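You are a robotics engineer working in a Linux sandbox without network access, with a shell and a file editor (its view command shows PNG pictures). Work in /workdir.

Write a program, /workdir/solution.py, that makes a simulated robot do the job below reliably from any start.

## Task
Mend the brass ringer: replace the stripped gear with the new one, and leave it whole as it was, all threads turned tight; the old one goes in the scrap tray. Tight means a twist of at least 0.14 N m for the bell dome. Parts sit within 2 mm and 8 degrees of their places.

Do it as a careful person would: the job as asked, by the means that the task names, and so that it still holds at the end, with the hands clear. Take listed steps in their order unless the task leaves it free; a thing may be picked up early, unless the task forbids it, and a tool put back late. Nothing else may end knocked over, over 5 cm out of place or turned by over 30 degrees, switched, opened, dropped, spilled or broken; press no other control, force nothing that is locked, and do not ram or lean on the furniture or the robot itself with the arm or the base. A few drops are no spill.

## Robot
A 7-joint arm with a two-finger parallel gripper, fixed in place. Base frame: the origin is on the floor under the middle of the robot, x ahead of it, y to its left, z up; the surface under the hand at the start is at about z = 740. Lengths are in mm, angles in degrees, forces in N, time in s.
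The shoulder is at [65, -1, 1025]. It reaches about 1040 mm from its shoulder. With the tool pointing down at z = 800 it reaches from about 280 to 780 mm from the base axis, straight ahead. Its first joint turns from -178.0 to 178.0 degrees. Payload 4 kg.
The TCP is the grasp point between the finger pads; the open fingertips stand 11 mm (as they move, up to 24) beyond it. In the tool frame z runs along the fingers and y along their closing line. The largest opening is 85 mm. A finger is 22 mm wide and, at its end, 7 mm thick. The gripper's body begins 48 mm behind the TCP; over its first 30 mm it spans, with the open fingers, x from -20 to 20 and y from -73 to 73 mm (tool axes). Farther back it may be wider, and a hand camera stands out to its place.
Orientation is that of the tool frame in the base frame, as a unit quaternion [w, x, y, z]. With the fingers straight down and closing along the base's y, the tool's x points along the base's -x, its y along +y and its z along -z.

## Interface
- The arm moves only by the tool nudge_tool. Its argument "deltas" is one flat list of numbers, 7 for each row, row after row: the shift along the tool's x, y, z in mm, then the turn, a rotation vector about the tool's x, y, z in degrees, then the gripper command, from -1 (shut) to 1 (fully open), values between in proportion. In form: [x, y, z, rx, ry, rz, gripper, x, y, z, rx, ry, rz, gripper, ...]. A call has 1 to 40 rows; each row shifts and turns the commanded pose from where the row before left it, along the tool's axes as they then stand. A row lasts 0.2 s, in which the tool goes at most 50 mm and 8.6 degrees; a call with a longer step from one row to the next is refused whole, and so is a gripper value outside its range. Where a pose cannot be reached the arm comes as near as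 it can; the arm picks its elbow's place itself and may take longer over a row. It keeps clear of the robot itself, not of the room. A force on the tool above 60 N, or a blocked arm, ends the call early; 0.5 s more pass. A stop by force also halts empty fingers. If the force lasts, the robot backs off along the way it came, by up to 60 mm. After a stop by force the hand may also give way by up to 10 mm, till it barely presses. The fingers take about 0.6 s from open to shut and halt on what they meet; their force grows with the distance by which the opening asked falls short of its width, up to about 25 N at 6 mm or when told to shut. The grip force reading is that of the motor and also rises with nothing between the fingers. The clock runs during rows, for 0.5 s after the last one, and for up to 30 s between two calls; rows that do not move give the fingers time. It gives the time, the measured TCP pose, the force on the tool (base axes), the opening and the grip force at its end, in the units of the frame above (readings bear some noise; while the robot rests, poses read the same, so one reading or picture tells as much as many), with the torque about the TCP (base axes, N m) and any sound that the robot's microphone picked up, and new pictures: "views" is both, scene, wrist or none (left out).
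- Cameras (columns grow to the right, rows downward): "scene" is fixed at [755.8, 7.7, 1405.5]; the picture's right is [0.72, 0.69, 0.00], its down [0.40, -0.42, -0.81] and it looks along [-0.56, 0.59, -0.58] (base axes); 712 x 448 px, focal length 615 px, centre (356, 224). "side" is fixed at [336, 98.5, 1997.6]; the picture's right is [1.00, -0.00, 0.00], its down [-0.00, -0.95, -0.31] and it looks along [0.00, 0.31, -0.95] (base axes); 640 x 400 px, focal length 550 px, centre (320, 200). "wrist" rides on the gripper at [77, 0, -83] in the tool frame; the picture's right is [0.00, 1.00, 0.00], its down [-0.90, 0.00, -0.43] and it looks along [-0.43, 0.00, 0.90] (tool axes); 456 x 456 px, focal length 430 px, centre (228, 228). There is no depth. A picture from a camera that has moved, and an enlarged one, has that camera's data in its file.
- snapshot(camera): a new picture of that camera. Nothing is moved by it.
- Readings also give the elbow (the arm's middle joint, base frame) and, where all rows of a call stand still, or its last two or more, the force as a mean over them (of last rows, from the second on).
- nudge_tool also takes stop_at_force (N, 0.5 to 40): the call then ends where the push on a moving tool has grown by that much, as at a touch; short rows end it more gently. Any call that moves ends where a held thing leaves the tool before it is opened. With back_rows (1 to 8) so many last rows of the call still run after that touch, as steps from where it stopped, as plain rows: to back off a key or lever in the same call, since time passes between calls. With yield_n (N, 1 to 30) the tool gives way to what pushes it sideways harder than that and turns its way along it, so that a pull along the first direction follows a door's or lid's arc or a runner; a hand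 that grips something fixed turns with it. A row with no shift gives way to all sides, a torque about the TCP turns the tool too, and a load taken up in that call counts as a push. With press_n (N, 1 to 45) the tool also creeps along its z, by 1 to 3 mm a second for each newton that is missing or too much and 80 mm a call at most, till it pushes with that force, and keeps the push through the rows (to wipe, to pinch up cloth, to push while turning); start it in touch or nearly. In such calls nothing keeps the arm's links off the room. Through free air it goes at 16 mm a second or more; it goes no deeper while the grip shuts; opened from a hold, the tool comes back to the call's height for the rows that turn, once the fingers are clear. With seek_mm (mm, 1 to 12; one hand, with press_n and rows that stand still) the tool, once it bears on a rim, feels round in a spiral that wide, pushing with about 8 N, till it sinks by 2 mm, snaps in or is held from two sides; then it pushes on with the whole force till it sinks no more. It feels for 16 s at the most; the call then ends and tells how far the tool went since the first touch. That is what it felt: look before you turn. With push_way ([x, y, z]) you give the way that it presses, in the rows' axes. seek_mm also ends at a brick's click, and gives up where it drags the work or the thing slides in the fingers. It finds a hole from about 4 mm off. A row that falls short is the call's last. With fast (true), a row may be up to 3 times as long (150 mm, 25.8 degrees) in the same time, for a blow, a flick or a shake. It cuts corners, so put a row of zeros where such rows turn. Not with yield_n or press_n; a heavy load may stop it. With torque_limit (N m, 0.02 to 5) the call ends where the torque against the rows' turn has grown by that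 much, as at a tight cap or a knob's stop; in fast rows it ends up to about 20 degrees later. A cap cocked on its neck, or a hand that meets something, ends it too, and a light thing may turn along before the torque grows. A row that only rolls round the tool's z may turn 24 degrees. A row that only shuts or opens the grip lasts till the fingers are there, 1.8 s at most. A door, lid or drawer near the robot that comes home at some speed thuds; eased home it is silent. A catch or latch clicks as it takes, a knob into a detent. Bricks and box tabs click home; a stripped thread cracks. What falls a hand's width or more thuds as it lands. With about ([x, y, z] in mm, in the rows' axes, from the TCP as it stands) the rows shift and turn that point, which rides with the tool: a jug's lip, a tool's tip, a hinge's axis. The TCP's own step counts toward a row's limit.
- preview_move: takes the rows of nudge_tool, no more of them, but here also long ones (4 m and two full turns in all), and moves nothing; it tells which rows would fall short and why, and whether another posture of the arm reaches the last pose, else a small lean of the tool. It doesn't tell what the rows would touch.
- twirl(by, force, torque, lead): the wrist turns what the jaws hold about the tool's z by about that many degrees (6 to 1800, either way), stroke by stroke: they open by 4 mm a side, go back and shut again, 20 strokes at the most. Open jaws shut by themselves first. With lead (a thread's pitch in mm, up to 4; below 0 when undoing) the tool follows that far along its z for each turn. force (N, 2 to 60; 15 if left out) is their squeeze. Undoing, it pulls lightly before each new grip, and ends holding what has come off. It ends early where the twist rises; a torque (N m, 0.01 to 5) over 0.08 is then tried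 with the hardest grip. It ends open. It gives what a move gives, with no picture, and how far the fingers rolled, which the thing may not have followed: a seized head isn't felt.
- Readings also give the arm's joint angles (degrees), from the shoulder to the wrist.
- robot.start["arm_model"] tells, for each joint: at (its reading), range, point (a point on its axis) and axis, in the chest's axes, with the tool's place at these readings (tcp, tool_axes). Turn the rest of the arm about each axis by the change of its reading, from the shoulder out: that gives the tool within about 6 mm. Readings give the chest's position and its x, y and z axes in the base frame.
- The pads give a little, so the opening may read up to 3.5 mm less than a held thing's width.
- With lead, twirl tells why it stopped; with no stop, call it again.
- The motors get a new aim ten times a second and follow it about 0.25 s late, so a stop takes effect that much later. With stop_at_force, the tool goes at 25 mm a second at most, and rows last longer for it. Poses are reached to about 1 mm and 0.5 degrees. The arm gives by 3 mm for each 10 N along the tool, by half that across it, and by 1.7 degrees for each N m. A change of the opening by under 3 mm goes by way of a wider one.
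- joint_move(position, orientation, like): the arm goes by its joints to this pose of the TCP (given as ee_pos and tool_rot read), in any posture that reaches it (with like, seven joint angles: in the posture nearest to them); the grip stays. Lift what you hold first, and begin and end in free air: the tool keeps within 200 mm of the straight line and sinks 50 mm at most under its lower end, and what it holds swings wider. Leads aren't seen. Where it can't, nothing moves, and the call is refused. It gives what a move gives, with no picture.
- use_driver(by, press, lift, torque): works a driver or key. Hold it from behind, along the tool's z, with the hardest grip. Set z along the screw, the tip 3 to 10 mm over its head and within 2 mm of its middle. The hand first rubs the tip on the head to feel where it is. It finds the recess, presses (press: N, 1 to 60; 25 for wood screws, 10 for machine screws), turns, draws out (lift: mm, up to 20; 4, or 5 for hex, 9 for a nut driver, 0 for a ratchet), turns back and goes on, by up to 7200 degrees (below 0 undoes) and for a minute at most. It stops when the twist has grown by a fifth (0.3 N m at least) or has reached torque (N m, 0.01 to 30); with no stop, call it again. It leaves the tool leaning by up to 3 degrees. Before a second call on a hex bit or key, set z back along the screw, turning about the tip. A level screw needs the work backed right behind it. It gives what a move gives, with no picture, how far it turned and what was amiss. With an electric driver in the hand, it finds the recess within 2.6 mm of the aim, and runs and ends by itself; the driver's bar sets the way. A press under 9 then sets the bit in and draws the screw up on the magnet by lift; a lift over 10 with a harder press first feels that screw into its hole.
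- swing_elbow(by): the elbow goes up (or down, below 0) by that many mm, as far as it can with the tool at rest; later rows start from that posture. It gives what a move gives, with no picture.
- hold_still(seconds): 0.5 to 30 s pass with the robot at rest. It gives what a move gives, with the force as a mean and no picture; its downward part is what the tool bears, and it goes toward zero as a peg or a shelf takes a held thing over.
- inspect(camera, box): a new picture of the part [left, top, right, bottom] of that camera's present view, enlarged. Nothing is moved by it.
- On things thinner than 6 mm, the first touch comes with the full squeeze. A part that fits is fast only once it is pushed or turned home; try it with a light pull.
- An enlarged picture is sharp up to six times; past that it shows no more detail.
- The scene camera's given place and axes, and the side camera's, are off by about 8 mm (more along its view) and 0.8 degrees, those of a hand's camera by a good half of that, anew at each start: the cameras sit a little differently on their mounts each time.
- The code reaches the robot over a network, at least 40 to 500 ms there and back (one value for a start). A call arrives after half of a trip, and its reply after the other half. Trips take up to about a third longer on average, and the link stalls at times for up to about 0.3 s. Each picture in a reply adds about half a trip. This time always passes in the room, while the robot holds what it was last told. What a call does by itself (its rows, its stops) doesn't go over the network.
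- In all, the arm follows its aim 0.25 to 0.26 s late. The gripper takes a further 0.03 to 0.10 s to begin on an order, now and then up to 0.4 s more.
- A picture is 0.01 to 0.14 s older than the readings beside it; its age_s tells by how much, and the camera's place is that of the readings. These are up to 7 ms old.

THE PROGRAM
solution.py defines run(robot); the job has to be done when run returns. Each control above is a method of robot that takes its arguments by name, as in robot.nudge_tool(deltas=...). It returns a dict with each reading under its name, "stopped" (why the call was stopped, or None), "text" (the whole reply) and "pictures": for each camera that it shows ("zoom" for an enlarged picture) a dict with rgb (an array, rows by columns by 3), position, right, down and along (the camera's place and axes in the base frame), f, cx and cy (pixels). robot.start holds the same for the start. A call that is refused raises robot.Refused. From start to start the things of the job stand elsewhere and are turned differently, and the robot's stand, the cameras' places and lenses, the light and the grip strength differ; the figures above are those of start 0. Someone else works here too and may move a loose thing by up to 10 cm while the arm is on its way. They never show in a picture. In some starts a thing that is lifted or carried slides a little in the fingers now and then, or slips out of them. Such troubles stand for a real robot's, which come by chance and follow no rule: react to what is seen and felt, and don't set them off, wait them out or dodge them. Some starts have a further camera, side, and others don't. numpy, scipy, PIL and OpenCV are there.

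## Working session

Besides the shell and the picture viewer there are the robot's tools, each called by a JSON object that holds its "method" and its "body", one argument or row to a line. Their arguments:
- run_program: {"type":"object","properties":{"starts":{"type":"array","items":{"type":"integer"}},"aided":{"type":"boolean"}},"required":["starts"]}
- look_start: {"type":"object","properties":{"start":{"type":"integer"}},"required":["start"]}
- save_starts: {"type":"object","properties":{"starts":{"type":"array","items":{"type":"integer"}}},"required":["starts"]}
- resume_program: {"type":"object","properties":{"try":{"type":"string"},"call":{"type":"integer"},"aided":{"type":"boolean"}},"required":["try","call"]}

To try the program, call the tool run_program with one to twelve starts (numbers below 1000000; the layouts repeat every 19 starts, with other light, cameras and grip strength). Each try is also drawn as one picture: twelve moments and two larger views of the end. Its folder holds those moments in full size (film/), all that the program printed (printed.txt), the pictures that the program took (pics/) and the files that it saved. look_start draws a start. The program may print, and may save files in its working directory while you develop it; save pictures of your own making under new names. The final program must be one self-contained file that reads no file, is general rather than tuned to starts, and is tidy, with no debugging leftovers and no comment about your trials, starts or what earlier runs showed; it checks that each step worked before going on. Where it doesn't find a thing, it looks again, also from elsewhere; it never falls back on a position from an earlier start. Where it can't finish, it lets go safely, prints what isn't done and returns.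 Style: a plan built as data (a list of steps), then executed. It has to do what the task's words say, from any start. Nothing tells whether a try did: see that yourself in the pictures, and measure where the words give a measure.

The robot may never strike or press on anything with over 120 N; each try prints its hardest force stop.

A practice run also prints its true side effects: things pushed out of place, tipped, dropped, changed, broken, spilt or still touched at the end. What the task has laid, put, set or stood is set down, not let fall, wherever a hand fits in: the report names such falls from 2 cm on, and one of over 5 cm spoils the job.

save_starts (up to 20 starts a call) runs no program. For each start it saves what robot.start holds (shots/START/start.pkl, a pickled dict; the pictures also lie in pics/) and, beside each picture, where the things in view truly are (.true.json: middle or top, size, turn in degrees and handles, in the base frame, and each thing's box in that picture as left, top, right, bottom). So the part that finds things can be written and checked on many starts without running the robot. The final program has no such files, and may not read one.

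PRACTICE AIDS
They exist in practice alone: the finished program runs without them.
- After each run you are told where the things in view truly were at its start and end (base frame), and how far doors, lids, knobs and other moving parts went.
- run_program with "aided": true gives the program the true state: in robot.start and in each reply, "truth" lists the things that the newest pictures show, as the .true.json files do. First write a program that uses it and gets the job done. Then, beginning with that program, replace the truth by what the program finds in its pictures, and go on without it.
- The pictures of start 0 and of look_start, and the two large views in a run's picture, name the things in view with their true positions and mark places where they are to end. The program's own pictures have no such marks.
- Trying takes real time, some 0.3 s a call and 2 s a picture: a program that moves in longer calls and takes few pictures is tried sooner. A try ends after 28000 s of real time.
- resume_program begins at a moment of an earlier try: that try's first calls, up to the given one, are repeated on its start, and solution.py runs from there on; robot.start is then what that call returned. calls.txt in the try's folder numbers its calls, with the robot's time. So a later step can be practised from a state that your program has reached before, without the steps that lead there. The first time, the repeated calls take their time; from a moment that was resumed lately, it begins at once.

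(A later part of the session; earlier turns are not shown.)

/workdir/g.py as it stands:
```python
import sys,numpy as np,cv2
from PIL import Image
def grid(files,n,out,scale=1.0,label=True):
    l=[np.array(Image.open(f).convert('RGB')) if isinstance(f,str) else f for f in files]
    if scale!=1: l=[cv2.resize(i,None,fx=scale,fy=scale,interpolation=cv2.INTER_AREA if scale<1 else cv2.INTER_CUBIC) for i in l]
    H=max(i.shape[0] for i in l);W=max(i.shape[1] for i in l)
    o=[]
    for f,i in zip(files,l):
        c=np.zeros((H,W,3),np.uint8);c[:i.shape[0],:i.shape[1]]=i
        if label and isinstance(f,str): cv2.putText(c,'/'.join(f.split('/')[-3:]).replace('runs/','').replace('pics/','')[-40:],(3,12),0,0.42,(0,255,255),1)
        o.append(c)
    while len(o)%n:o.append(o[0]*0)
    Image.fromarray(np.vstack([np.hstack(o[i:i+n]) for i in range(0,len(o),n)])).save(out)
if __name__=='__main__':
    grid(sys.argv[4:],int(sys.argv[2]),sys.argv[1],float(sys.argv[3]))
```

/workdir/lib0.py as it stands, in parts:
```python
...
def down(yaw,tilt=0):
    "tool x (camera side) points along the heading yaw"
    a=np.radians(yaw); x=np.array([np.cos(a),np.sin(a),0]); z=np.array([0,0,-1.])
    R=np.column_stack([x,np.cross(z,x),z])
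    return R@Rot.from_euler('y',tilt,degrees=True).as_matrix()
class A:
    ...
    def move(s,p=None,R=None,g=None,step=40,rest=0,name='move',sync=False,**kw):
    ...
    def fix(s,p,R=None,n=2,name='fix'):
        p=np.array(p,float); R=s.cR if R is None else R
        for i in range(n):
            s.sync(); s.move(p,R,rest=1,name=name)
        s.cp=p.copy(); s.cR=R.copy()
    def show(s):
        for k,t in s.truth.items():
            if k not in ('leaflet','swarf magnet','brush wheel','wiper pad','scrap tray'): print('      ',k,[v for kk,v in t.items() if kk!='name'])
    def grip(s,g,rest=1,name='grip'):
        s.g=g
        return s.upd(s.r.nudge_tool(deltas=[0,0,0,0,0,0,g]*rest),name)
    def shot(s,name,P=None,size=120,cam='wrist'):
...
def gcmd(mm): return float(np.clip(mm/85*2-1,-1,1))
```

{"method": "resume_program", "body": {
  "try": "003_start0",
  "call": 12,
  "aided": true
}}

```text
start 0: the program ran to its end; ended at 175 s after 13 calls; force stops 0; side effects: rb dome is still touched; picture: runs/004_start0/film.png
truly, at the start (base frame, mm): new gear middle [302.0, 490.0, 746.0], turned 43.0 degrees; bell dome middle [280.0, 568.0, 826.0], turned 0.0 degrees; scrap tray top [485.0, 533.0, 744.0], turned 0.0 degrees; leaflet middle [293.0, 744.0, 873.0], turned -1.0 degrees
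truly, at the end (base frame, mm): new gear middle [302.0, 490.0, 746.0], turned 43.0 degrees; bell striker middle [280.0, 568.0, 818.0], turned 0.0 degrees; bell dome middle [281.0, 568.0, 885.0], turned 160.0 degrees; stripped gear middle [296.0, 568.0, 812.0], turned 0.0 degrees; scrap tray top [485.0, 533.0, 744.0], turned 0.0 degrees; leaflet middle [293.0, 744.0, 873.0], turned -1.0 degrees; scrap tray middle [485.0, 533.0, 754.0], turned 0.0 degrees; swarf magnet middle [645.0, 503.0, 751.0], turned 0.0 degrees; brush wheel middle [684.0, 588.0, 765.0], turned 0.0 degrees
twirl t 150.2 p [280.4, 567.5, 842.5] q [0.001, -0.578, 0.816, 0.003] F [-0.6, -0.7, 0.4] T [-0.01, -0.01, 0.0] gap 70.1 0.0 j7 157.1 stop None ['fingers rolled', 'strokes'] [-0.21, 0.04, -0.06]
['fingers rolled: -710.0', 'strokes: 5']
       new gear [[302.0, 490.0, 746.0], [17.0, 16.0, 12.0], 43.0, 0, [740.0, 752.0]]
       bell dome [[280.0, 568.0, 829.0], [56.0, 56.0, 23.0], -20.0, 0, [817.0, 840.0]]
       stripped gear [[296.0, 568.0, 812.0], [17.0, 16.0, 12.0], 0.0, 0, [806.0, 818.0]]
twirl t 169.7 p [280.2, 568.5, 846.8] q [0.0, -0.578, 0.816, 0.003] F [0.5, -1.3, 0.4] T [0.02, 0.02, 0.01] gap 56.1 24.5 j7 157.3 stop it has come off its thread and is still held ['fingers rolled', 'strokes'] 
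['strokes: 2', 'stopped: it has come off its thread and is still held']
       new gear [[302.0, 490.0, 746.0], [17.0, 16.0, 12.0], 43.0, 0, [740.0, 752.0]]
       bell dome [[280.0, 568.0, 833.0], [56.0, 56.0, 23.0], 160.0, 0, [821.0, 845.0]]
       stripped gear [[296.0, 568.0, 812.0], [17.0, 16.0, 12.0], 0.0, 0, [806.0, 818.0]]
move t 171.5 p [281.6, 568.4, 857.9] q [0.0, -0.577, 0.817, 0.003] F [0.4, 0.0, 0.0] T [-0.02, 0.03, 0.03] gap 56.1 24.7 j7 157.8 stop None [] 
    err [ 1.4 -0.1  1.1] [ 0.   -0.    0.16]
       new gear [[302.0, 490.0, 746.0], [17.0, 16.0, 12.0], 43.0, 0, [740.0, 752.0]]
       bell striker [[280.0, 568.0, 818.0], [38.0, 38.0, 14.0], 0.0, 0, [811.0, 825.0]]
       bell dome [[281.0, 568.0, 844.0], [56.0, 56.0, 23.0], 160.0, 0, [832.0, 856.0]]
       stripped gear [[296.0, 568.0, 812.0], [17.0, 16.0, 12.0], 0.0, 0, [806.0, 818.0]]
move t 174.2 p [281.5, 569.1, 899.0] q [0.001, -0.578, 0.816, 0.004] F [0.2, -0.3, 0.3] T [0.02, 0.03, 0.01] gap 56.1 24.4 j7 159.5 stop None [] 
    err [-0.1  0.7  1.1] [-0.03 -0.16 -0.  ]
       new gear [[302.0, 490.0, 746.0], [17.0, 16.0, 12.0], 43.0, 0, [740.0, 752.0]]
       bell striker [[280.0, 568.0, 818.0], [38.0, 38.0, 14.0], 0.0, 0, [811.0, 825.0]]
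       bell dome [[281.0, 568.0, 885.0], [56.0, 56.0, 23.0], 160.0, 1, [873.0, 897.0]]
       stripped gear [[296.0, 568.0, 812.0], [17.0, 16.0, 12.0], 0.0, 0, [806.0, 818.0]]
```

```bash
cd /workdir && cat runs/004_start0/calls.txt | tail -14; cat > body.py <<'EOF'
def run(robot):
    a=A(robot,gcmd(50)); D=np.array([280,568,818.])
    R=down(-100)
    a.move([160,520,900],R)
    a.move([160,520,775],R)
    a.move([160,520,750],R,step=2,stop_at_force=4)
    a.shot('f0s',[160,520,760],80,'scene'); a.show()
    a.grip(1,2)
    a.move([160,520,880],R)
    a.shot('f0w'); a.show()
    for i,(yaw,z) in enumerate([(-100,870),(-180,870),(90,870)]):
        R=down(yaw)
        a.move([D[0],D[1],z],R,rest=2)
        a.shot(f'f1w{i}',D,170)
    R=down(-120)
    a.move(np.array([D[0],D[1],870])-R[:,0]*60,R,rest=2)
    a.shot(f'f2w',D,190)
    R=down(-180,-30)
    a.move(D-R[:,2]*50,R,rest=2)
    a.shot(f'f3w',D,190)
    R=down(-120,-30)
    a.move(D-R[:,2]*50,R,rest=2)
    a.shot(f'f4w',D,190)
    a.move([160,520,900],down(-120))
    a.shot('f5s',D,60,'scene'); a.show()
EOF
cat lib0.py body.py > solution.py
```

```text
12 79.0 s twirl
13 150.2 s twirl
14 150.2 s snapshot
15 150.4 s inspect
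16 169.7 s twirl
17 169.8 s snapshot
18 169.9 s inspect
19 171.5 s nudge_tool
20 171.6 s snapshot
21 171.8 s inspect
22 174.2 s nudge_tool
23 174.3 s snapshot
24 174.5 s inspect
25 174.8 s snapshot
```

{"method": "resume_program", "body": {
  "try": "004_start0",
  "call": 23,
  "aided": true
}}

```text
start 0: the program ran to its end; ended at 205 s after 22 calls; force stops 0; side effects: none; picture: runs/005_start0/film.png
truly, at the start (base frame, mm): new gear middle [302.0, 490.0, 746.0], turned 43.0 degrees; bell dome middle [280.0, 568.0, 826.0], turned 0.0 degrees; scrap tray top [485.0, 533.0, 744.0], turned 0.0 degrees; leaflet middle [293.0, 744.0, 873.0], turned -1.0 degrees
truly, at the end (base frame, mm): new gear middle [302.0, 490.0, 746.0], turned 43.0 degrees; bell dome middle [280.0, 568.0, 829.0], turned 158.0 degrees; stripped gear middle [296.0, 568.0, 812.0], turned 1.0 degrees; scrap tray top [485.0, 533.0, 744.0], turned 0.0 degrees; leaflet middle [293.0, 744.0, 873.0], turned -1.0 degrees; scrap tray middle [485.0, 533.0, 754.0], turned 0.0 degrees
 as far along as the tool got ['stopped in row 10'] 
    err [ 0.7  0.4 11.1] [ 0.16 -0.01 -0.18]
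       new gear [[302.0, 490.0, 746.0], [17.0, 16.0, 12.0], 43.0, 0, [740.0, 752.0]]
       bell dome [[280.0, 568.0, 829.0], [56.0, 56.0, 23.0], 158.0, 0, [817.0, 840.0]]
grip t 182.2 p [160.6, 520.5, 761.2] q [0.001, -0.644, 0.765, -0.001] F [-0.1, 0.3, 0.0] T [-0.02, 0.0, -0.01] gap 85.4 0.1 j7 144.8 stop None [] [0.11, 0.01, 0.09]
move t 183.5 p [158.6, 520.3, 879.8] q [-0.001, -0.64, 0.768, 0.0] F [0.2, 0.2, 0.1] T [0.03, -0.02, 0.0] gap 85.4 0.2 j7 150.0 stop None [] 
    err [-1.4  0.3 -0.2] [-0.07  0.09  0.39]
       new gear [[302.0, 490.0, 746.0], [17.0, 16.0, 12.0], 43.0, 0, [740.0, 752.0]]
       bell dome [[280.0, 568.0, 829.0], [56.0, 56.0, 23.0], 158.0, 0, [817.0, 840.0]]
move t 185.5 p [283.6, 566.1, 868.9] q [-0.002, -0.64, 0.768, 0.0] F [-0.6, -0.1, -0.2] T [0.01, 0.01, 0.01] gap 85.4 0.0 j7 166.9 stop None [] [0.75, -0.05, -0.27]
    err [ 3.6 -1.9 -1.1] [-0.15  0.18  0.39]
move t 188.9 p [280.3, 566.7, 868.2] q [-0.002, 0.002, 1.0, -0.002] F [0.2, -0.6, 0.8] T [0.0, 0.01, -0.02] gap 85.4 0.2 j7 94.2 stop None [] [-0.15, 0.02, -0.05]
    err [ 0.3 -1.3 -1.8] [0.23 0.23 0.23]
move t 192.6 p [279.8, 567.3, 869.5] q [-0.002, 0.71, 0.705, -0.001] F [0.1, 0.7, -0.6] T [-0.01, 0.05, 0.01] gap 85.4 0.1 j7 14.0 stop None [] [-0.33, -0.18, 0.01]
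    err [-0.2 -0.7 -0.5] [0.24 0.08 0.4 ]
move t 197.6 p [309.4, 619.5, 868.4] q [-0.003, -0.498, 0.867, 0.001] F [-0.6, -0.1, 0.8] T [-0.02, 0.01, 0.0] gap 85.4 0.0 j7 157.1 stop None [] [-0.1, -0.02, 0.25]
    err [-0.6  -0.46 -1.6 ] [-0.27  0.24  0.25]
move t 200.7 p [254.5, 568.6, 859.2] q [0.258, 0.001, 0.966, 0.001] F [0.1, -0.1, 0.0] T [0.01, 0.02, 0.01] gap 85.4 0.1 j7 66.7 stop None [] [0.26, 0.14, -0.36]
    err [-0.5  0.6 -2.1] [-0.08  0.09  0.14]
move t 203.5 p [267.5, 546.0, 860.6] q [0.227, -0.482, 0.836, 0.13] F [0.0, -0.3, 0.6] T [-0.02, 0.04, 0.01] gap 85.4 0.0 j7 104.5 stop None [] [-0.1, -0.1, 0.1]
    err [ 0.   -0.35 -0.7 ] [ 0.12 -0.33  0.04]
move t 205.3 p [159.8, 519.3, 896.4] q [-0.002, -0.498, 0.867, 0.002] F [0.2, -0.1, -0.4] T [0.02, 0.01, 0.01] gap 85.4 0.1 j7 133.8 stop None [] 
    err [-0.2 -0.7 -3.6] [-0.31  0.08  0.25]
       new gear [[302.0, 490.0, 746.0], [17.0, 16.0, 12.0], 43.0, 0, [740.0, 752.0]]
       bell dome [[280.0, 568.0, 829.0], [56.0, 56.0, 23.0], 158.0, 0, [817.0, 840.0]]
       stripped gear [[296.0, 568.0, 812.0], [17.0, 16.0, 12.0], 1.0, 0, [806.0, 818.0]]
```

```bash
cd /workdir && head -12 runs/005_start0/printed.txt | cut -c1-400; cat runs/005_start0/calls.txt | tail -28 | head -12;  python3 g.py v/a.png 3 0.7 runs/004_start0/x_e*.png runs/005_start0/x_f0s.png; ls runs/005_start0/film
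```

```text
move t 176.4 p [160.8, 518.2, 900.9] q [0.002, -0.644, 0.765, -0.001] F [-0.6, -0.9, 0.6] T [-0.02, -0.03, 0.02] gap 49.8 0.1 j7 151.5 stop None [] 
    err [ 0.8 -1.8  0.9] [ 0.24 -0.1  -0.18]
move t 177.8 p [160.6, 520.7, 774.4] q [0.001, -0.644, 0.765, -0.001] F [0.7, 1.1, 0.8] T [-0.01, -0.01, -0.03] gap 49.8 0.1 j7 145.5 stop None [] 
    err [ 0.6  0.7 -0.6] [ 0.16 -0.01 -0.18]
move t 180.5 p [160.7, 520.4, 761.1] q [0.001, -0.644, 0.765, -0.001] F [1.0, -0.3, 1.0] T [0.01, 0.03, 0.0] gap 49.8 0.0 j7 144.8 stop stopped in row 10: the force on the tool changed by as much as was asked; the commanded pose now lies on the row's line, as far along as the tool got ['stopped in row 10'] 
    err [ 0.7  0.4 11.1] [ 0.16 -0.01 -0.18]
       new gear [[302.0, 490.0, 746.0], [17.0, 16.0, 12.0], 43.0, 0, [740.0, 752.0]]
       bell dome [[280.0, 568.0, 829.0], [56.0, 56.0, 23.0], 158.0, 0, [817.0, 840.0]]
grip t 182.2 p [160.6, 520.5, 761.2] q [0.001, -0.644, 0.765, -0.001] F [-0.1, 0.3, 0.0] T [-0.02, 0.0, -0.01] gap 85.4 0.1 j7 144.8 stop None [] [0.11, 0.01, 0.09]
move t 183.5 p [158.6, 520.3, 879.8] q [-0.001, -0.64, 0.768, 0.0] F [0.2, 0.2, 0.1] T [0.03, -0.02, 0.0] gap 85.4 0.2 j7 150.0 stop None [] 
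    err [-1.4  0.3 -0.2] [-0.07  0.09  0.39]
       new gear [[302.0, 490.0, 746.0], [17.0, 16.0, 12.0], 43.0, 0, [740.0, 752.0]]
18 169.9 s inspect
19 171.5 s nudge_tool
20 171.6 s snapshot
21 171.8 s inspect
22 174.7 s nudge_tool
23 174.8 s snapshot
24 176.4 s nudge_tool
25 177.8 s nudge_tool
26 180.5 s nudge_tool
27 180.6 s inspect
28 182.2 s nudge_tool
29 183.5 s nudge_tool
00_10s.png
01_79s.png
02_79s.png
03_150s.png
04_170s.png
05_170s.png
06_175s.png
07_175s.png
08_186s.png
09_198s.png
10_198s.png
11_205s.png
```

View /workdir/v/a.png

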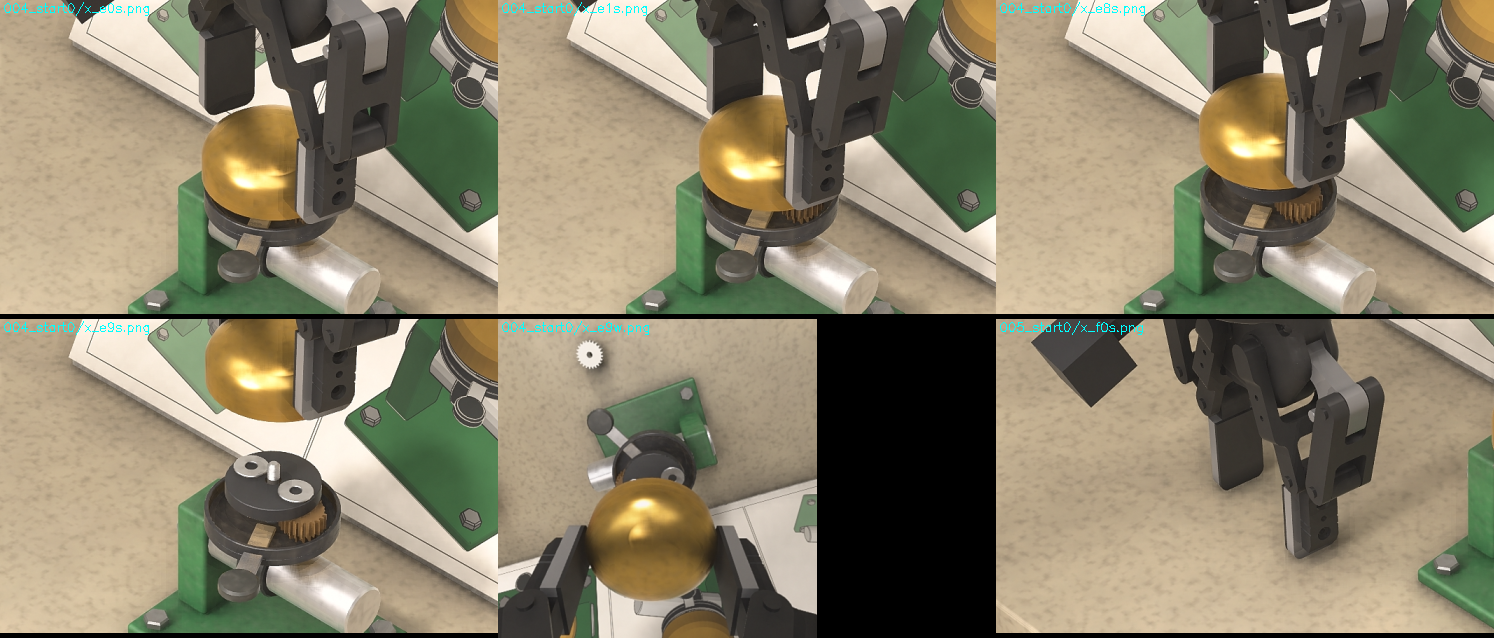

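```bash
cd /workdir && cat runs/005_start0/calls.txt | head -24 | tail -14; ls runs/005_start0/pics | head -40; python3 g.py v/a.png 4 0.7 runs/005_start0/film/0[4-7]*.png
```

```text
11 9.9 s inspect
12 79.0 s twirl
13 150.2 s twirl
14 150.2 s snapshot
15 150.4 s inspect
16 169.7 s twirl
17 169.8 s snapshot
18 169.9 s inspect
19 171.5 s nudge_tool
20 171.6 s snapshot
21 171.8 s inspect
22 174.7 s nudge_tool
23 174.8 s snapshot
24 176.4 s nudge_tool
030_scene.json
030_scene.png
034_zoom.json
034_zoom.png
037_wrist.json
037_wrist.png
040_wrist.json
040_wrist.png
041_zoom.json
041_zoom.png
043_zoom.json
043_zoom.png
045_zoom.json
045_zoom.png
048_zoom.json
048_zoom.png
050_zoom.json
050_zoom.png
052_zoom.json
052_zoom.png
054_zoom.json
054_zoom.png
```

View /workdir/v/a.png

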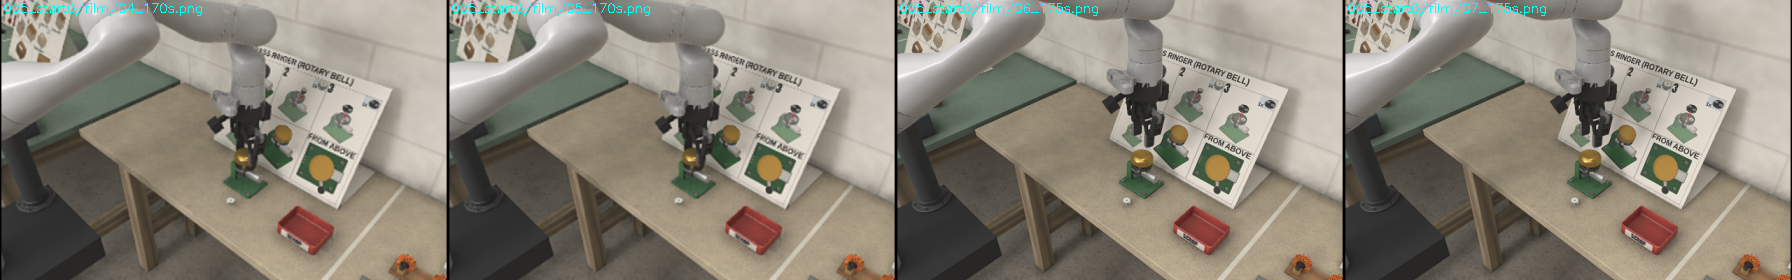

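```bash
cd /workdir && python3 - <<'EOF'
s=open('body.py').read()
s=s.replace("""    R=down(-100)
""","""    print(robot.start['text'])
    r=a.move(a.p+[0,0,40],stop_at_force=8); print(r['text'])
    if r['finger_gap']<54: return
    R=down(-100)
""",1)
open('body.py','w').write(s)
EOF
cat lib0.py body.py > solution.py
```

```text
(no output)
```

{"method": "resume_program", "body": {
  "try": "004_start0",
  "call": 19,
  "aided": true
}}

```text
start 0: the program ran to its end; ended at 204 s after 25 calls; force stops 0; side effects: none; picture: runs/006_start0/film.png
truly, at the start (base frame, mm): new gear middle [302.0, 490.0, 746.0], turned 43.0 degrees; bell dome middle [280.0, 568.0, 826.0], turned 0.0 degrees; scrap tray top [485.0, 533.0, 744.0], turned 0.0 degrees; leaflet middle [293.0, 744.0, 873.0], turned -1.0 degrees
truly, at the end (base frame, mm): new gear middle [302.0, 490.0, 746.0], turned 43.0 degrees; bell striker middle [280.0, 568.0, 818.0], turned 0.0 degrees; bell dome middle [159.0, 519.0, 752.0], turned 170.0 degrees; stripped gear middle [296.0, 568.0, 812.0], turned 0.0 degrees; scrap tray top [485.0, 533.0, 744.0], turned 0.0 degrees; leaflet middle [293.0, 744.0, 873.0], turned -1.0 degrees; scrap tray middle [485.0, 533.0, 754.0], turned 0.0 degrees
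0, 818.0]]
grip t 180.5 p [158.9, 520.2, 765.3] q [-0.002, -0.643, 0.765, 0.0] F [-0.7, 0.3, 0.0] T [0.0, 0.03, -0.02] gap 85.2 0.2 j7 145.1 stop None [] [-0.2, 0.03, 0.08]
move t 181.7 p [158.4, 519.9, 879.6] q [0.001, -0.643, 0.765, 0.001] F [-0.1, -0.5, 0.1] T [0.0, 0.03, 0.0] gap 84.6 0.0 j7 150.2 stop None [] 
    err [-1.6 -0.1 -0.4] [-0.01 -0.16 -0.1 ]
       new gear [[302.0, 490.0, 746.0], [17.0, 16.0, 12.0], 43.0, 0, [740.0, 752.0]]
       bell striker [[280.0, 568.0, 818.0], [38.0, 38.0, 14.0], 0.0, 0, [811.0, 825.0]]
       bell dome [[159.0, 519.0, 752.0], [56.0, 56.0, 23.0], 170.0, 0, [740.0, 763.0]]
       stripped gear [[296.0, 568.0, 812.0], [17.0, 16.0, 12.0], 0.0, 0, [806.0, 818.0]]
move t 183.7 p [283.0, 566.4, 869.5] q [0.0, -0.643, 0.765, 0.0] F [-0.2, 1.2, -0.2] T [0.0, 0.0, -0.01] gap 85.0 0.0 j7 167.2 stop None [] [0.77, 0.65, -0.09]
    err [ 3.  -1.6 -0.5] [ 0.   0.  -0.1]
move t 187.1 p [279.8, 566.9, 868.7] q [0.001, 0.001, 1.0, 0.001] F [1.1, 0.0, 0.5] T [0.02, -0.02, -0.01] gap 85.0 0.1 j7 94.0 stop None [] [0.04, 0.05, -0.17]
    err [-0.2 -1.1 -1.3] [-0.11 -0.11  0.11]
move t 190.8 p [279.8, 568.2, 869.7] q [-0.001, 0.705, 0.709, 0.002] F [-0.5, -0.1, -0.2] T [0.02, -0.01, 0.01] gap 85.0 0.0 j7 14.4 stop None [] [-0.14, 0.07, 0.09]
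    err [-0.2  0.2 -0.3] [-0.08  0.24 -0.32]
move t 195.8 p [309.0, 620.0, 869.8] q [0.001, -0.502, 0.865, 0.0] F [0.2, 0.2, -0.3] T [0.01, 0.0, 0.01] gap 85.0 0.1 j7 157.2 stop None [] [0.3, -0.05, 0.06]
    err [-1.    0.04 -0.2 ] [ 0.06 -0.1  -0.26]
move t 198.8 p [254.3, 568.8, 860.0] q [0.26, 0.001, 0.966, 0.004] F [-0.9, -0.3, 0.0] T [-0.02, 0.0, 0.0] gap 85.0 0.0 j7 66.4 stop None [] [0.09, -0.31, 0.09]
    err [-0.7  0.8 -1.3] [-0.41 -0.13  0.23]
move t 201.6 p [267.6, 546.4, 860.4] q [0.228, -0.484, 0.835, 0.128] F [0.2, -0.9, -0.3] T [-0.02, 0.03, -0.02] gap 85.0 0.2 j7 104.6 stop None [] [-0.13, 0.03, 0.33]
    err [ 0.1   0.05 -0.9 ] [ 0.3  -0.32 -0.28]
move t 203.4 p [159.8, 519.6, 896.3] q [0.002, -0.499, 0.866, 0.001] F [-0.4, -0.2, 0.5] T [0.01, -0.01, 0.01] gap 85.0 0.1 j7 133.6 stop None [] 
    err [-0.2 -0.4 -3.7] [ 0.02 -0.26  0.1 ]
       new gear [[302.0, 490.0, 746.0], [17.0, 16.0, 12.0], 43.0, 0, [740.0, 752.0]]
       bell striker [[280.0, 568.0, 818.0], [38.0, 38.0, 14.0], 0.0, 0, [811.0, 825.0]]
       bell dome [[159.0, 519.0, 752.0], [56.0, 56.0, 23.0], 170.0, 0, [740.0, 763.0]]
       stripped gear [[296.0, 568.0, 812.0], [17.0, 16.0, 12.0], 0.0, 0, [806.0, 818.0]]
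```

```bash
cd /workdir && head -40 runs/006_start0/printed.txt | cut -c1-300 | grep -v -e chest -e elbow;  python3 g.py v/a.png 4 1 runs/006_start0/x_f[1-5]*.png runs/006_start0/x_f0w.png
```

```text
time: 171.5
ee_pos: [281.6, 568.3, 857.7]
tool_rot: [0.0, -0.577, 0.817, 0.003]
contact_force: [0.1, 0.0, 0.0]
ft_torque: [0.02, -0.01, 0.02]
finger_gap: 56.2
grip_force: 25.5
joint angles: [48.6, 58.8, -49.0, 63.0, 41.9, 74.3, 157.8]
joints allow a turn about the tool's z of: [360.0, -20.0]
move t 173.8 p [279.1, 568.8, 897.5] q [0.0, -0.578, 0.816, 0.003] F [0.2, -1.0, 0.2] T [-0.02, -0.03, 0.02] gap 56.2 24.4 j7 159.1 stop None [] 
    err [-2.5  0.5 -0.2] [-0.    0.   -0.16]
time: 173.8
ee_pos: [279.1, 568.8, 897.5]
tool_rot: [0.0, -0.578, 0.816, 0.003]
contact_force: [0.2, -1.0, 0.2]
ft_torque: [-0.02, -0.03, 0.02]
finger_gap: 56.2
grip_force: 24.4
joint angles: [49.1, 56.4, -49.9, 60.0, 40.3, 78.9, 159.1]
joints allow a turn about the tool's z of: [360.0, -20.0]
move t 175.2 p [159.8, 517.9, 900.4] q [-0.001, -0.644, 0.765, -0.001] F [1.0, 0.9, 0.4] T [0.01, 0.03, -0.03] gap 56.2 25.1 j7 151.6 stop None [] 
    err [-0.2 -2.1  0.4] [ 0.01  0.16 -0.18]
move t 176.6 p [159.4, 520.1, 775.2] q [-0.001, -0.644, 0.765, -0.001] F [-0.6, 0.7, 0.4] T [0.05, -0.02, 0.01] gap 56.2 25.0 j7 145.6 stop None [] 
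    err [-0.6  0.1  0.2] [ 0.01  0.16 -0.18]
move t 178.9 p [158.9, 520.2, 765.3] q [-0.002, -0.643, 0.765, 0.0] F [0.3, -0.1, 0.2] T [-0.03, 0.01, -0.01] gap 56.2 25.1 j7 145.1 stop stopped in row 9: the force on the tool changed by as much as was asked; the commanded pose now lies on the row's line, as far along as the tool got ['stopped in 
    err [-1.1  0.2 15.3] [-0.15  0.18 -0.1 ]
       new gear [[302.0, 490.0, 746.0], [17.0, 16.0, 12.0], 43.0, 0, [740.0, 752.0]]
       bell striker [[280.0, 568.0, 818.0], [38.0, 38.0, 14.0], 0.0, 0, [811.0, 825.0]]
       bell dome [[159.0, 519.0, 752.0], [56.0, 56.0, 23.0], 170.0, 0, [740.0, 763.0]]
       stripped gear [[296.0, 568.0, 812.0], [17.0, 16.0, 12.0], 0.0, 0, [806.0, 818.0]]
grip t 180.5 p [158.9, 520.2, 765.3] q [-0.002, -0.643, 0.765, 0.0] F [-0.7, 0.3, 0.0] T [0.0, 0.03, -0.02] gap 85.2 0.2 j7 145.1 stop None [] [-0.2, 0.03, 0.08]
move t 181.7 p [158.4, 519.9, 879.6] q [0.001, -0.643, 0.765, 0.001] F [-0.1, -0.5, 0.1] T [0.0, 0.03, 0.0] gap 84.6 0.0 j7 150.2 stop None [] 
    err [-1.6 -0.1 -0.4] [-0.01 -0.16 -0.1 ]
       new gear [[302.0, 490.0, 746.0], [17.0, 16.0, 12.0], 43.0, 0, [740.0, 752.0]]
```

View /workdir/v/a.png

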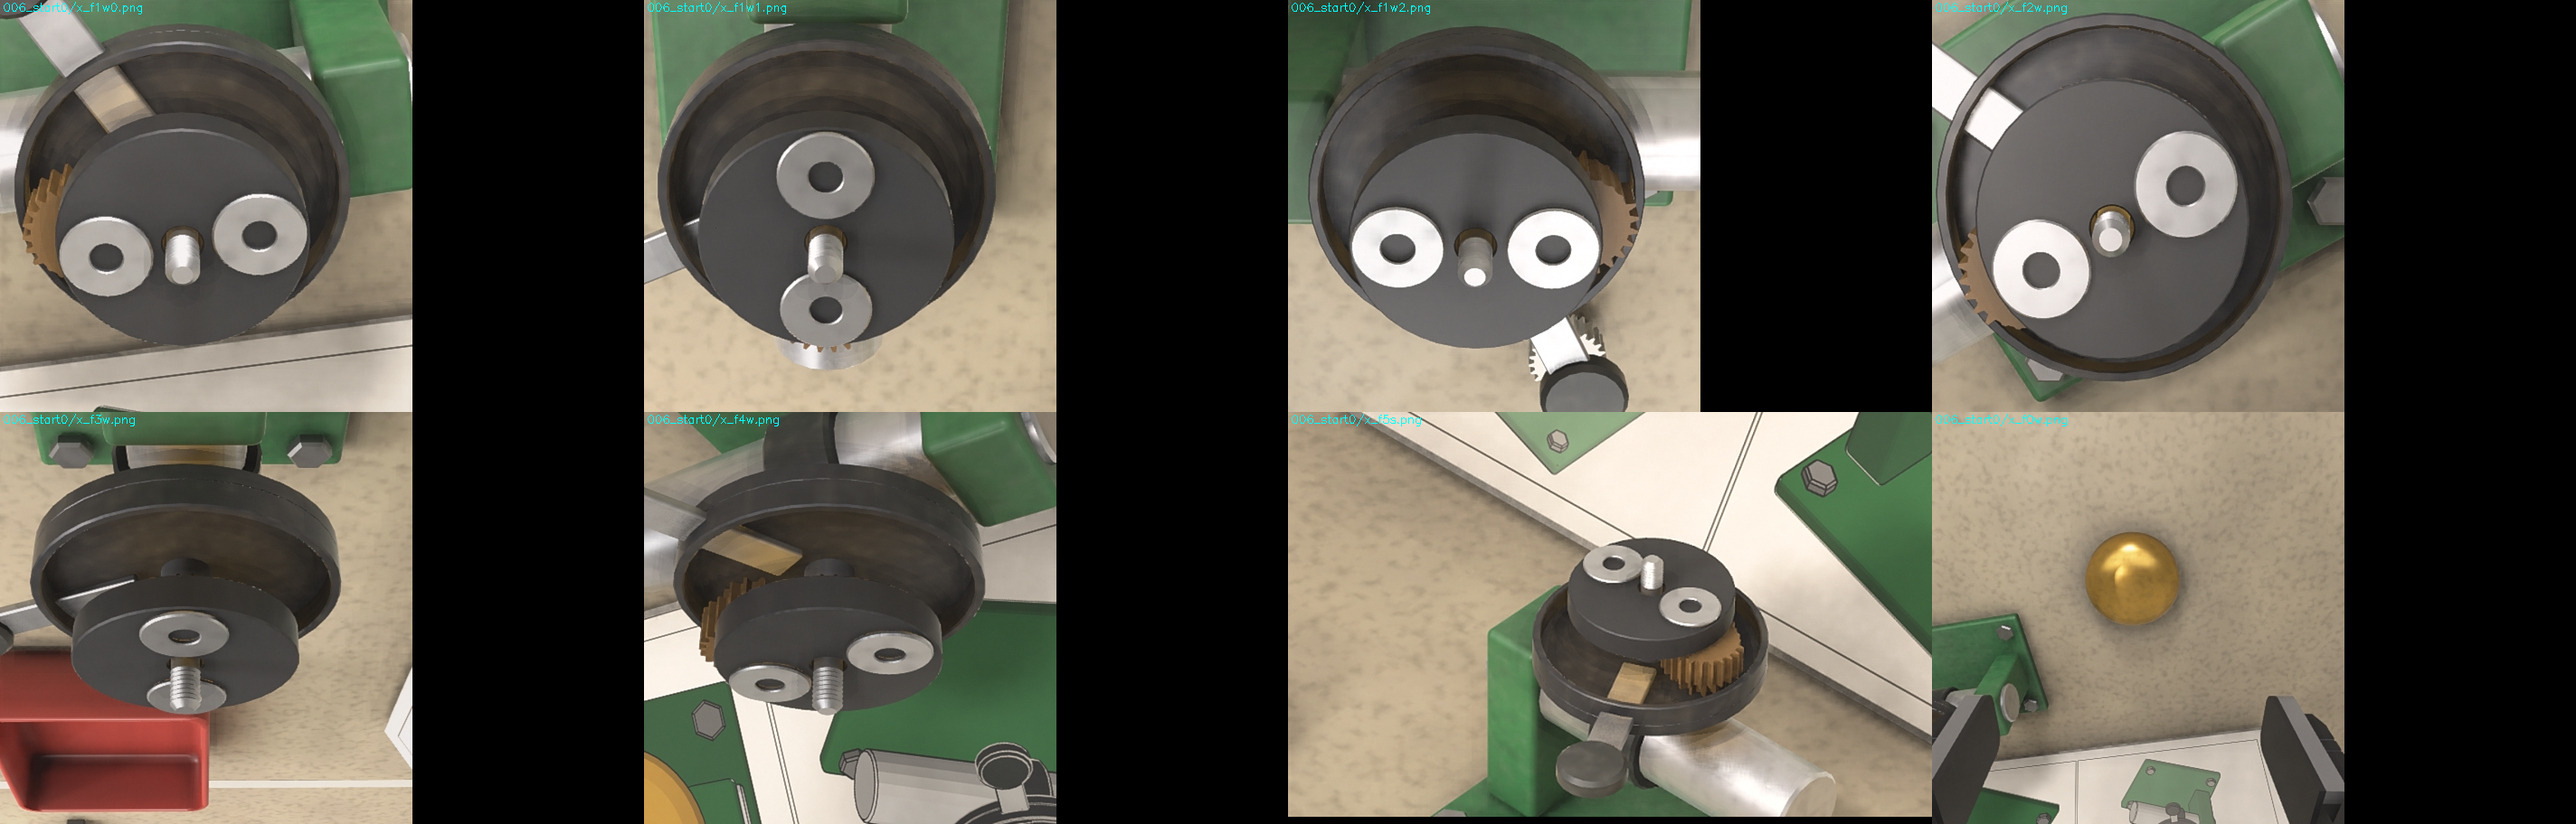

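```bash
cd /workdir && tail -3 runs/006_start0/calls.txt; cat > body.py <<'EOF'
def run(robot):
    a=A(robot); D=np.array([280,568,818.])
    R=down(0)
    a.move([200,540,900],down(180),g=gcmd(54))
    a.move([280,568,880],down(90))
    a.move([280,568,870],down(0),rest=3)
    for i in range(3): a.grip(a.g,3,'rest')
    a.fix([280,568,870],R,4)
    a.shot('g0',D,170)
    a.move([280,568,838.5],R,stop_at_force=4)
    a.fix([280,568,838.5],R,2)
    a.grip(gcmd(32),3)
    a.shot('g1',D,220);a.shot('g1s',D,60,'scene'); a.show()
    r=a.move([280,568,870],R,step=4,stop_at_force=6); print(r['stopped'])
    a.shot('g2',D+[0,0,32],220);a.shot('g2s',D+[0,0,20],70,'scene'); a.show()
    a.move([200,490,870],down(90))
    a.move([220,480,870],down(150))
    a.move([220,480,775],down(150))
    a.move([220,480,750],down(150),step=2,stop_at_force=3)
    a.shot('g3s',[220,480,750],60,'scene'); a.show()
    a.grip(gcmd(54),2)
    a.move([220,480,820],down(150))
    a.shot('g4s',[220,480,750],60,'scene'); a.show()
    a.shot('g4',[220,480,750],150)
    a.move([220,480,880],down(150),g=gcmd(28))
    for i,yaw in enumerate([180,90,0]):
        a.move([296,568,870],down(yaw),rest=2)
        a.shot(f'g5{i}',[288,568,815],150)
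    a.move([220,480,900],down(150))
    a.shot('g6s',D,60,'scene'); a.show()
EOF
cat lib0.py body.py > solution.py
```

```text
42 203.4 s nudge_tool
43 203.5 s snapshot
44 203.7 s inspect
```

{"method": "resume_program", "body": {
  "try": "006_start0",
  "call": 43,
  "aided": true
}}

```text
start 0: the program ran to its end; ended at 255 s after 39 calls; force stops 0; side effects: none; picture: runs/007_start0/film.png
truly, at the start (base frame, mm): new gear middle [302.0, 490.0, 746.0], turned 43.0 degrees; bell dome middle [280.0, 568.0, 826.0], turned 0.0 degrees; scrap tray top [485.0, 533.0, 744.0], turned 0.0 degrees; leaflet middle [293.0, 744.0, 873.0], turned -1.0 degrees
truly, at the end (base frame, mm): new gear middle [302.0, 490.0, 746.0], turned 43.0 degrees; bell striker middle [219.0, 480.0, 747.0], turned 150.0 degrees; bell dome middle [159.0, 519.0, 752.0], turned 170.0 degrees; stripped gear middle [296.0, 568.0, 812.0], turned 0.0 degrees; scrap tray top [485.0, 533.0, 744.0], turned 0.0 degrees; leaflet middle [293.0, 744.0, 873.0], turned -1.0 degrees; scrap tray middle [485.0, 533.0, 754.0], turned 0.0 degrees
e row's line, as far along as the tool got ['stopped in row 6'] 
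    err [ 0.2 -0.6 17.9] [0.03 0.11 0.16]
       new gear [[302.0, 490.0, 746.0], [17.0, 16.0, 12.0], 43.0, 0, [740.0, 752.0]]
       bell striker [[220.0, 480.0, 747.0], [38.0, 38.0, 14.0], 150.0, 0, [740.0, 755.0]]
       bell dome [[159.0, 519.0, 752.0], [56.0, 56.0, 23.0], 170.0, 0, [740.0, 763.0]]
       stripped gear [[296.0, 568.0, 812.0], [17.0, 16.0, 12.0], 0.0, 0, [806.0, 818.0]]
grip t 238.8 p [218.9, 479.7, 767.9] q [-0.001, 0.26, 0.965, 0.0] F [0.3, 0.2, -0.7] T [0.0, -0.02, -0.02] gap 54.0 0.0 j7 55.3 stop None [] [0.08, 0.11, -0.02]
move t 239.8 p [217.4, 481.4, 822.5] q [-0.001, 0.26, 0.965, 0.0] F [0.4, -0.6, 0.6] T [0.02, 0.02, -0.04] gap 54.0 0.0 j7 57.2 stop None [] 
    err [-2.6  1.4  2.5] [0.03 0.11 0.16]
       new gear [[302.0, 490.0, 746.0], [17.0, 16.0, 12.0], 43.0, 0, [740.0, 752.0]]
       bell striker [[219.0, 480.0, 747.0], [38.0, 38.0, 14.0], 150.0, 0, [740.0, 755.0]]
       bell dome [[159.0, 519.0, 752.0], [56.0, 56.0, 23.0], 170.0, 0, [740.0, 763.0]]
       stripped gear [[296.0, 568.0, 812.0], [17.0, 16.0, 12.0], 0.0, 0, [806.0, 818.0]]
move t 241.4 p [219.8, 481.7, 881.2] q [-0.001, 0.26, 0.965, 0.001] F [0.1, 0.2, 0.0] T [0.02, 0.0, 0.01] gap 27.9 0.0 j7 59.8 stop None [] 
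    err [-0.2  1.7  1.2] [-0.08  0.14  0.16]
move t 243.2 p [295.1, 568.4, 870.0] q [-0.002, 0.001, 1.0, -0.001] F [-0.1, 0.1, -1.0] T [0.01, 0.0, 0.03] gap 27.9 0.1 j7 95.1 stop None [] [-0.16, 0.3, 0.29]
    err [-0.9  0.4  0. ] [0.11 0.23 0.11]
move t 246.8 p [295.9, 568.3, 870.1] q [-0.001, 0.707, 0.707, -0.001] F [0.4, -0.1, -0.3] T [-0.05, 0.0, 0.02] gap 27.9 0.0 j7 14.7 stop None [] [-0.02, -0.25, 0.12]
    err [-0.1  0.3  0.1] [ 0.16 -0.   -0.  ]
move t 250.5 p [295.7, 567.9, 868.7] q [0.001, 1.0, -0.003, 0.002] F [0.2, -0.4, 0.5] T [0.0, 0.02, 0.04] gap 27.9 0.1 j7 -65.6 stop None [] [0.0, -0.15, -0.02]
    err [-0.3 -0.1 -1.3] [-0.11  0.23  0.34]
move t 255.1 p [219.7, 480.9, 899.7] q [0.001, 0.261, 0.965, -0.001] F [-0.2, -0.1, 1.0] T [0.02, 0.0, 0.02] gap 27.9 0.1 j7 58.7 stop None [] 
    err [-0.3  0.9 -0.3] [ 0.08 -0.14  0.27]
       new gear [[302.0, 490.0, 746.0], [17.0, 16.0, 12.0], 43.0, 0, [740.0, 752.0]]
       bell striker [[219.0, 480.0, 747.0], [38.0, 38.0, 14.0], 150.0, 0, [740.0, 755.0]]
       bell dome [[159.0, 519.0, 752.0], [56.0, 56.0, 23.0], 170.0, 0, [740.0, 763.0]]
       stripped gear [[296.0, 568.0, 812.0], [17.0, 16.0, 12.0], 0.0, 0, [806.0, 818.0]]
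```

```bash
cd /workdir && head -50 runs/007_start0/printed.txt | cut -c1-200 | grep -v -e "new gear" -e "bell dome" -e "stripped gear";  python3 -c "
from g import *
import glob
fs=sorted(glob.glob('runs/007_start0/x_g*.png'))
l=[]
for f in fs:
    i=np.array(Image.open(f))
    if i.shape[1]>500: i=i[:,128:584]
    l.append(i)
print(fs)
grid(l,4,'v/a.png')"
```

```text
move t 205.9 p [199.7, 541.7, 902.1] q [0.0, -0.002, 1.0, 0.0] F [1.0, -0.4, -0.4] T [0.0, 0.01, -0.03] gap 54.1 0.1 j7 86.9 stop None [] 
    err [-0.3  1.7  2.1] [ 0.    0.   -0.23]
move t 209.0 p [279.6, 568.6, 880.4] q [-0.001, 0.706, 0.708, 0.0] F [0.2, -0.1, -0.5] T [0.02, -0.04, 0.03] gap 54.1 0.1 j7 15.4 stop None [] 
    err [-0.4  0.6  0.4] [ 0.08  0.08 -0.16]
move t 212.6 p [280.2, 569.0, 872.0] q [0.001, 1.0, 0.002, 0.001] F [0.3, 0.3, 0.0] T [0.03, 0.0, 0.01] gap 54.1 0.0 j7 -64.4 stop None [] [0.08, -0.2, 0.14]
    err [0.2 1.  2. ] [-0.11  0.11 -0.23]
rest t 213.8 p [280.3, 569.0, 872.2] q [0.0, 1.0, 0.002, 0.001] F [-0.5, 0.1, -0.3] T [0.01, -0.03, 0.01] gap 54.1 0.0 j7 -64.4 stop None [] [0.17, 0.11, 0.17]
rest t 215.0 p [280.3, 569.0, 872.1] q [0.0, 1.0, 0.002, 0.001] F [-0.7, 0.2, 0.2] T [0.0, -0.04, 0.02] gap 54.1 0.0 j7 -64.4 stop None [] [0.01, 0.23, -0.13]
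rest t 216.2 p [280.3, 569.0, 872.1] q [0.0, 1.0, 0.002, 0.001] F [-0.4, 0.2, -0.8] T [0.01, -0.01, 0.01] gap 54.1 0.0 j7 -64.4 stop None [] [0.01, -0.09, -0.1]
fix t 217.2 p [279.6, 568.0, 869.5] q [0.0, 1.0, 0.002, 0.001] F [0.4, -0.7, -0.9] T [0.01, 0.01, 0.01] gap 54.1 0.0 j7 -64.4 stop None [] 
    err [-0.4  0.  -0.5] [ 0.    0.11 -0.23]
fix t 218.2 p [280.6, 567.2, 870.6] q [0.0, 1.0, -0.002, 0.001] F [-0.2, 0.5, 1.3] T [-0.02, 0.0, 0.0] gap 54.1 0.0 j7 -64.7 stop None [] 
    err [ 0.6 -0.8  0.6] [0.   0.11 0.23]
fix t 219.2 p [279.7, 568.7, 869.1] q [0.0, 1.0, 0.001, -0.003] F [0.2, -0.8, -1.1] T [0.0, -0.03, 0.05] gap 54.1 0.0 j7 -64.2 stop None [] 
    err [-0.3  0.7 -0.9] [ 0.   -0.34 -0.11]
fix t 220.2 p [280.0, 567.5, 870.6] q [0.0, 1.0, 0.001, 0.001] F [-0.5, -0.8, 0.0] T [0.05, -0.02, -0.04] gap 54.1 0.1 j7 -64.5 stop None [] 
    err [ 0.  -0.5  0.6] [ 0.    0.11 -0.11]
move t 222.5 p [277.8, 569.4, 838.4] q [0.0, 1.0, 0.001, 0.0] F [-0.1, -0.3, 0.2] T [0.0, 0.02, -0.01] gap 54.1 0.0 j7 -64.5 stop None [] 
    err [-2.2  1.4 -0.1] [ 0.    0.   -0.11]
fix t 223.5 p [281.5, 567.1, 839.2] q [0.0, 1.0, 0.001, 0.0] F [0.6, -0.5, 0.2] T [0.0, 0.01, 0.02] gap 54.1 0.1 j7 -64.1 stop None [] 
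    err [ 1.5 -0.9  0.7] [ 0.    0.   -0.11]
fix t 224.5 p [279.8, 568.9, 838.3] q [0.0, 1.0, -0.003, 0.0] F [0.1, 0.0, 0.3] T [0.02, 0.01, 0.0] gap 54.1 0.0 j7 -64.7 stop None [] 
    err [-0.2  0.9 -0.2] [0.   0.   0.34]
grip t 225.9 p [279.8, 568.5, 838.6] q [0.0, 1.0, -0.003, 0.0] F [0.4, 0.2, 0.4] T [0.0, 0.01, 0.02] gap 37.7 19.0 j7 -64.7 stop None [] [0.14, -0.48, 0.25]
       bell striker [[280.0, 568.0, 818.0], [38.0, 38.0, 14.0], 0.0, 0, [811.0, 825.0]]
move t 228.6 p [281.0, 567.6, 870.6] q [0.0, 1.0, -0.003, 0.001] F [-0.1, 0.2, -0.7] T [0.04, 0.01, -0.01] gap 37.7 19.5 j7 -64.9 stop None [] 
    err [ 1.  -0.4  0.6] [0.   0.11 0.34]
None
       bell striker [[281.0, 567.0, 850.0], [38.0, 38.0, 14.0], 0.0, 0, [842.0, 857.0]]
move t 232.2 p [199.4, 488.5, 871.0] q [0.003, 0.71, 0.705, 0.0] F [0.0, -0.1, 0.0] T [0.02, 0.01, -0.02] gap 37.7 19.8 j7 6.8 stop None [] 
    err [-0.6 -1.5  1. ] [-0.24 -0.24  0.4 ]
move t 234.4 p [219.8, 478.9, 870.1] q [-0.001, 0.263, 0.965, 0.0] F [0.8, 0.5, -0.4] T [0.01, -0.04, -0.04] gap 37.7 18.5 j7 59.4 stop None [] 
    err [-0.2 -1.1  0.1] [0.03 0.11 0.49]
move t 235.6 p [220.0, 479.5, 775.0] q [-0.001, 0.26, 0.965, 0.0] F [-0.1, 0.9, 0.1] T [0.0, 0.01, -0.01] gap 37.7 19.4 j7 55.8 stop None [] 
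    err [ 0.  -0.5  0. ] [0.03 0.11 0.16]
move t 237.4 p [220.2, 479.4, 767.9] q [-0.001, 0.26, 0.965, 0.0] F [0.2, -0.1, -0.3] T [0.02, -0.01, 0.01] gap 37.7 18.9 j7 55.5 stop stopped in row 6: the force on the tool changed by as much as was
    err [ 0.2 -0.6 17.9] [0.03 0.11 0.16]
       bell striker [[220.0, 480.0, 747.0], [38.0, 38.0, 14.0], 150.0, 0, [740.0, 755.0]]
grip t 238.8 p [218.9, 479.7, 767.9] q [-0.001, 0.26, 0.965, 0.0] F [0.3, 0.2, -0.7] T [0.0, -0.02, -0.02] gap 54.0 0.0 j7 55.3 stop None [] [0.08, 0.11, -0.02]
move t 239.8 p [217.4, 481.4, 822.5] q [-0.001, 0.26, 0.965, 0.0] F [0.4, -0.6, 0.6] T [0.02, 0.02, -0.04] gap 54.0 0.0 j7 57.2 stop None [] 
    err [-2.6  1.4  2.5] [0.03 0.11 0.16]
['runs/007_start0/x_g0.png', 'runs/007_start0/x_g1.png', 'runs/007_start0/x_g1s.png', 'runs/007_start0/x_g2.png', 'runs/007_start0/x_g2s.png', 'runs/007_start0/x_g3s.png', 'runs/007_start0/x_g4.png', 'runs/007_start0/x_g4s.png', 'runs/007_start0/x_g50.png', 'runs/007_start0/x_g51.png', 'runs/007_start0/x_g52.png', 'runs/007_start0/x_g6s.png']
```

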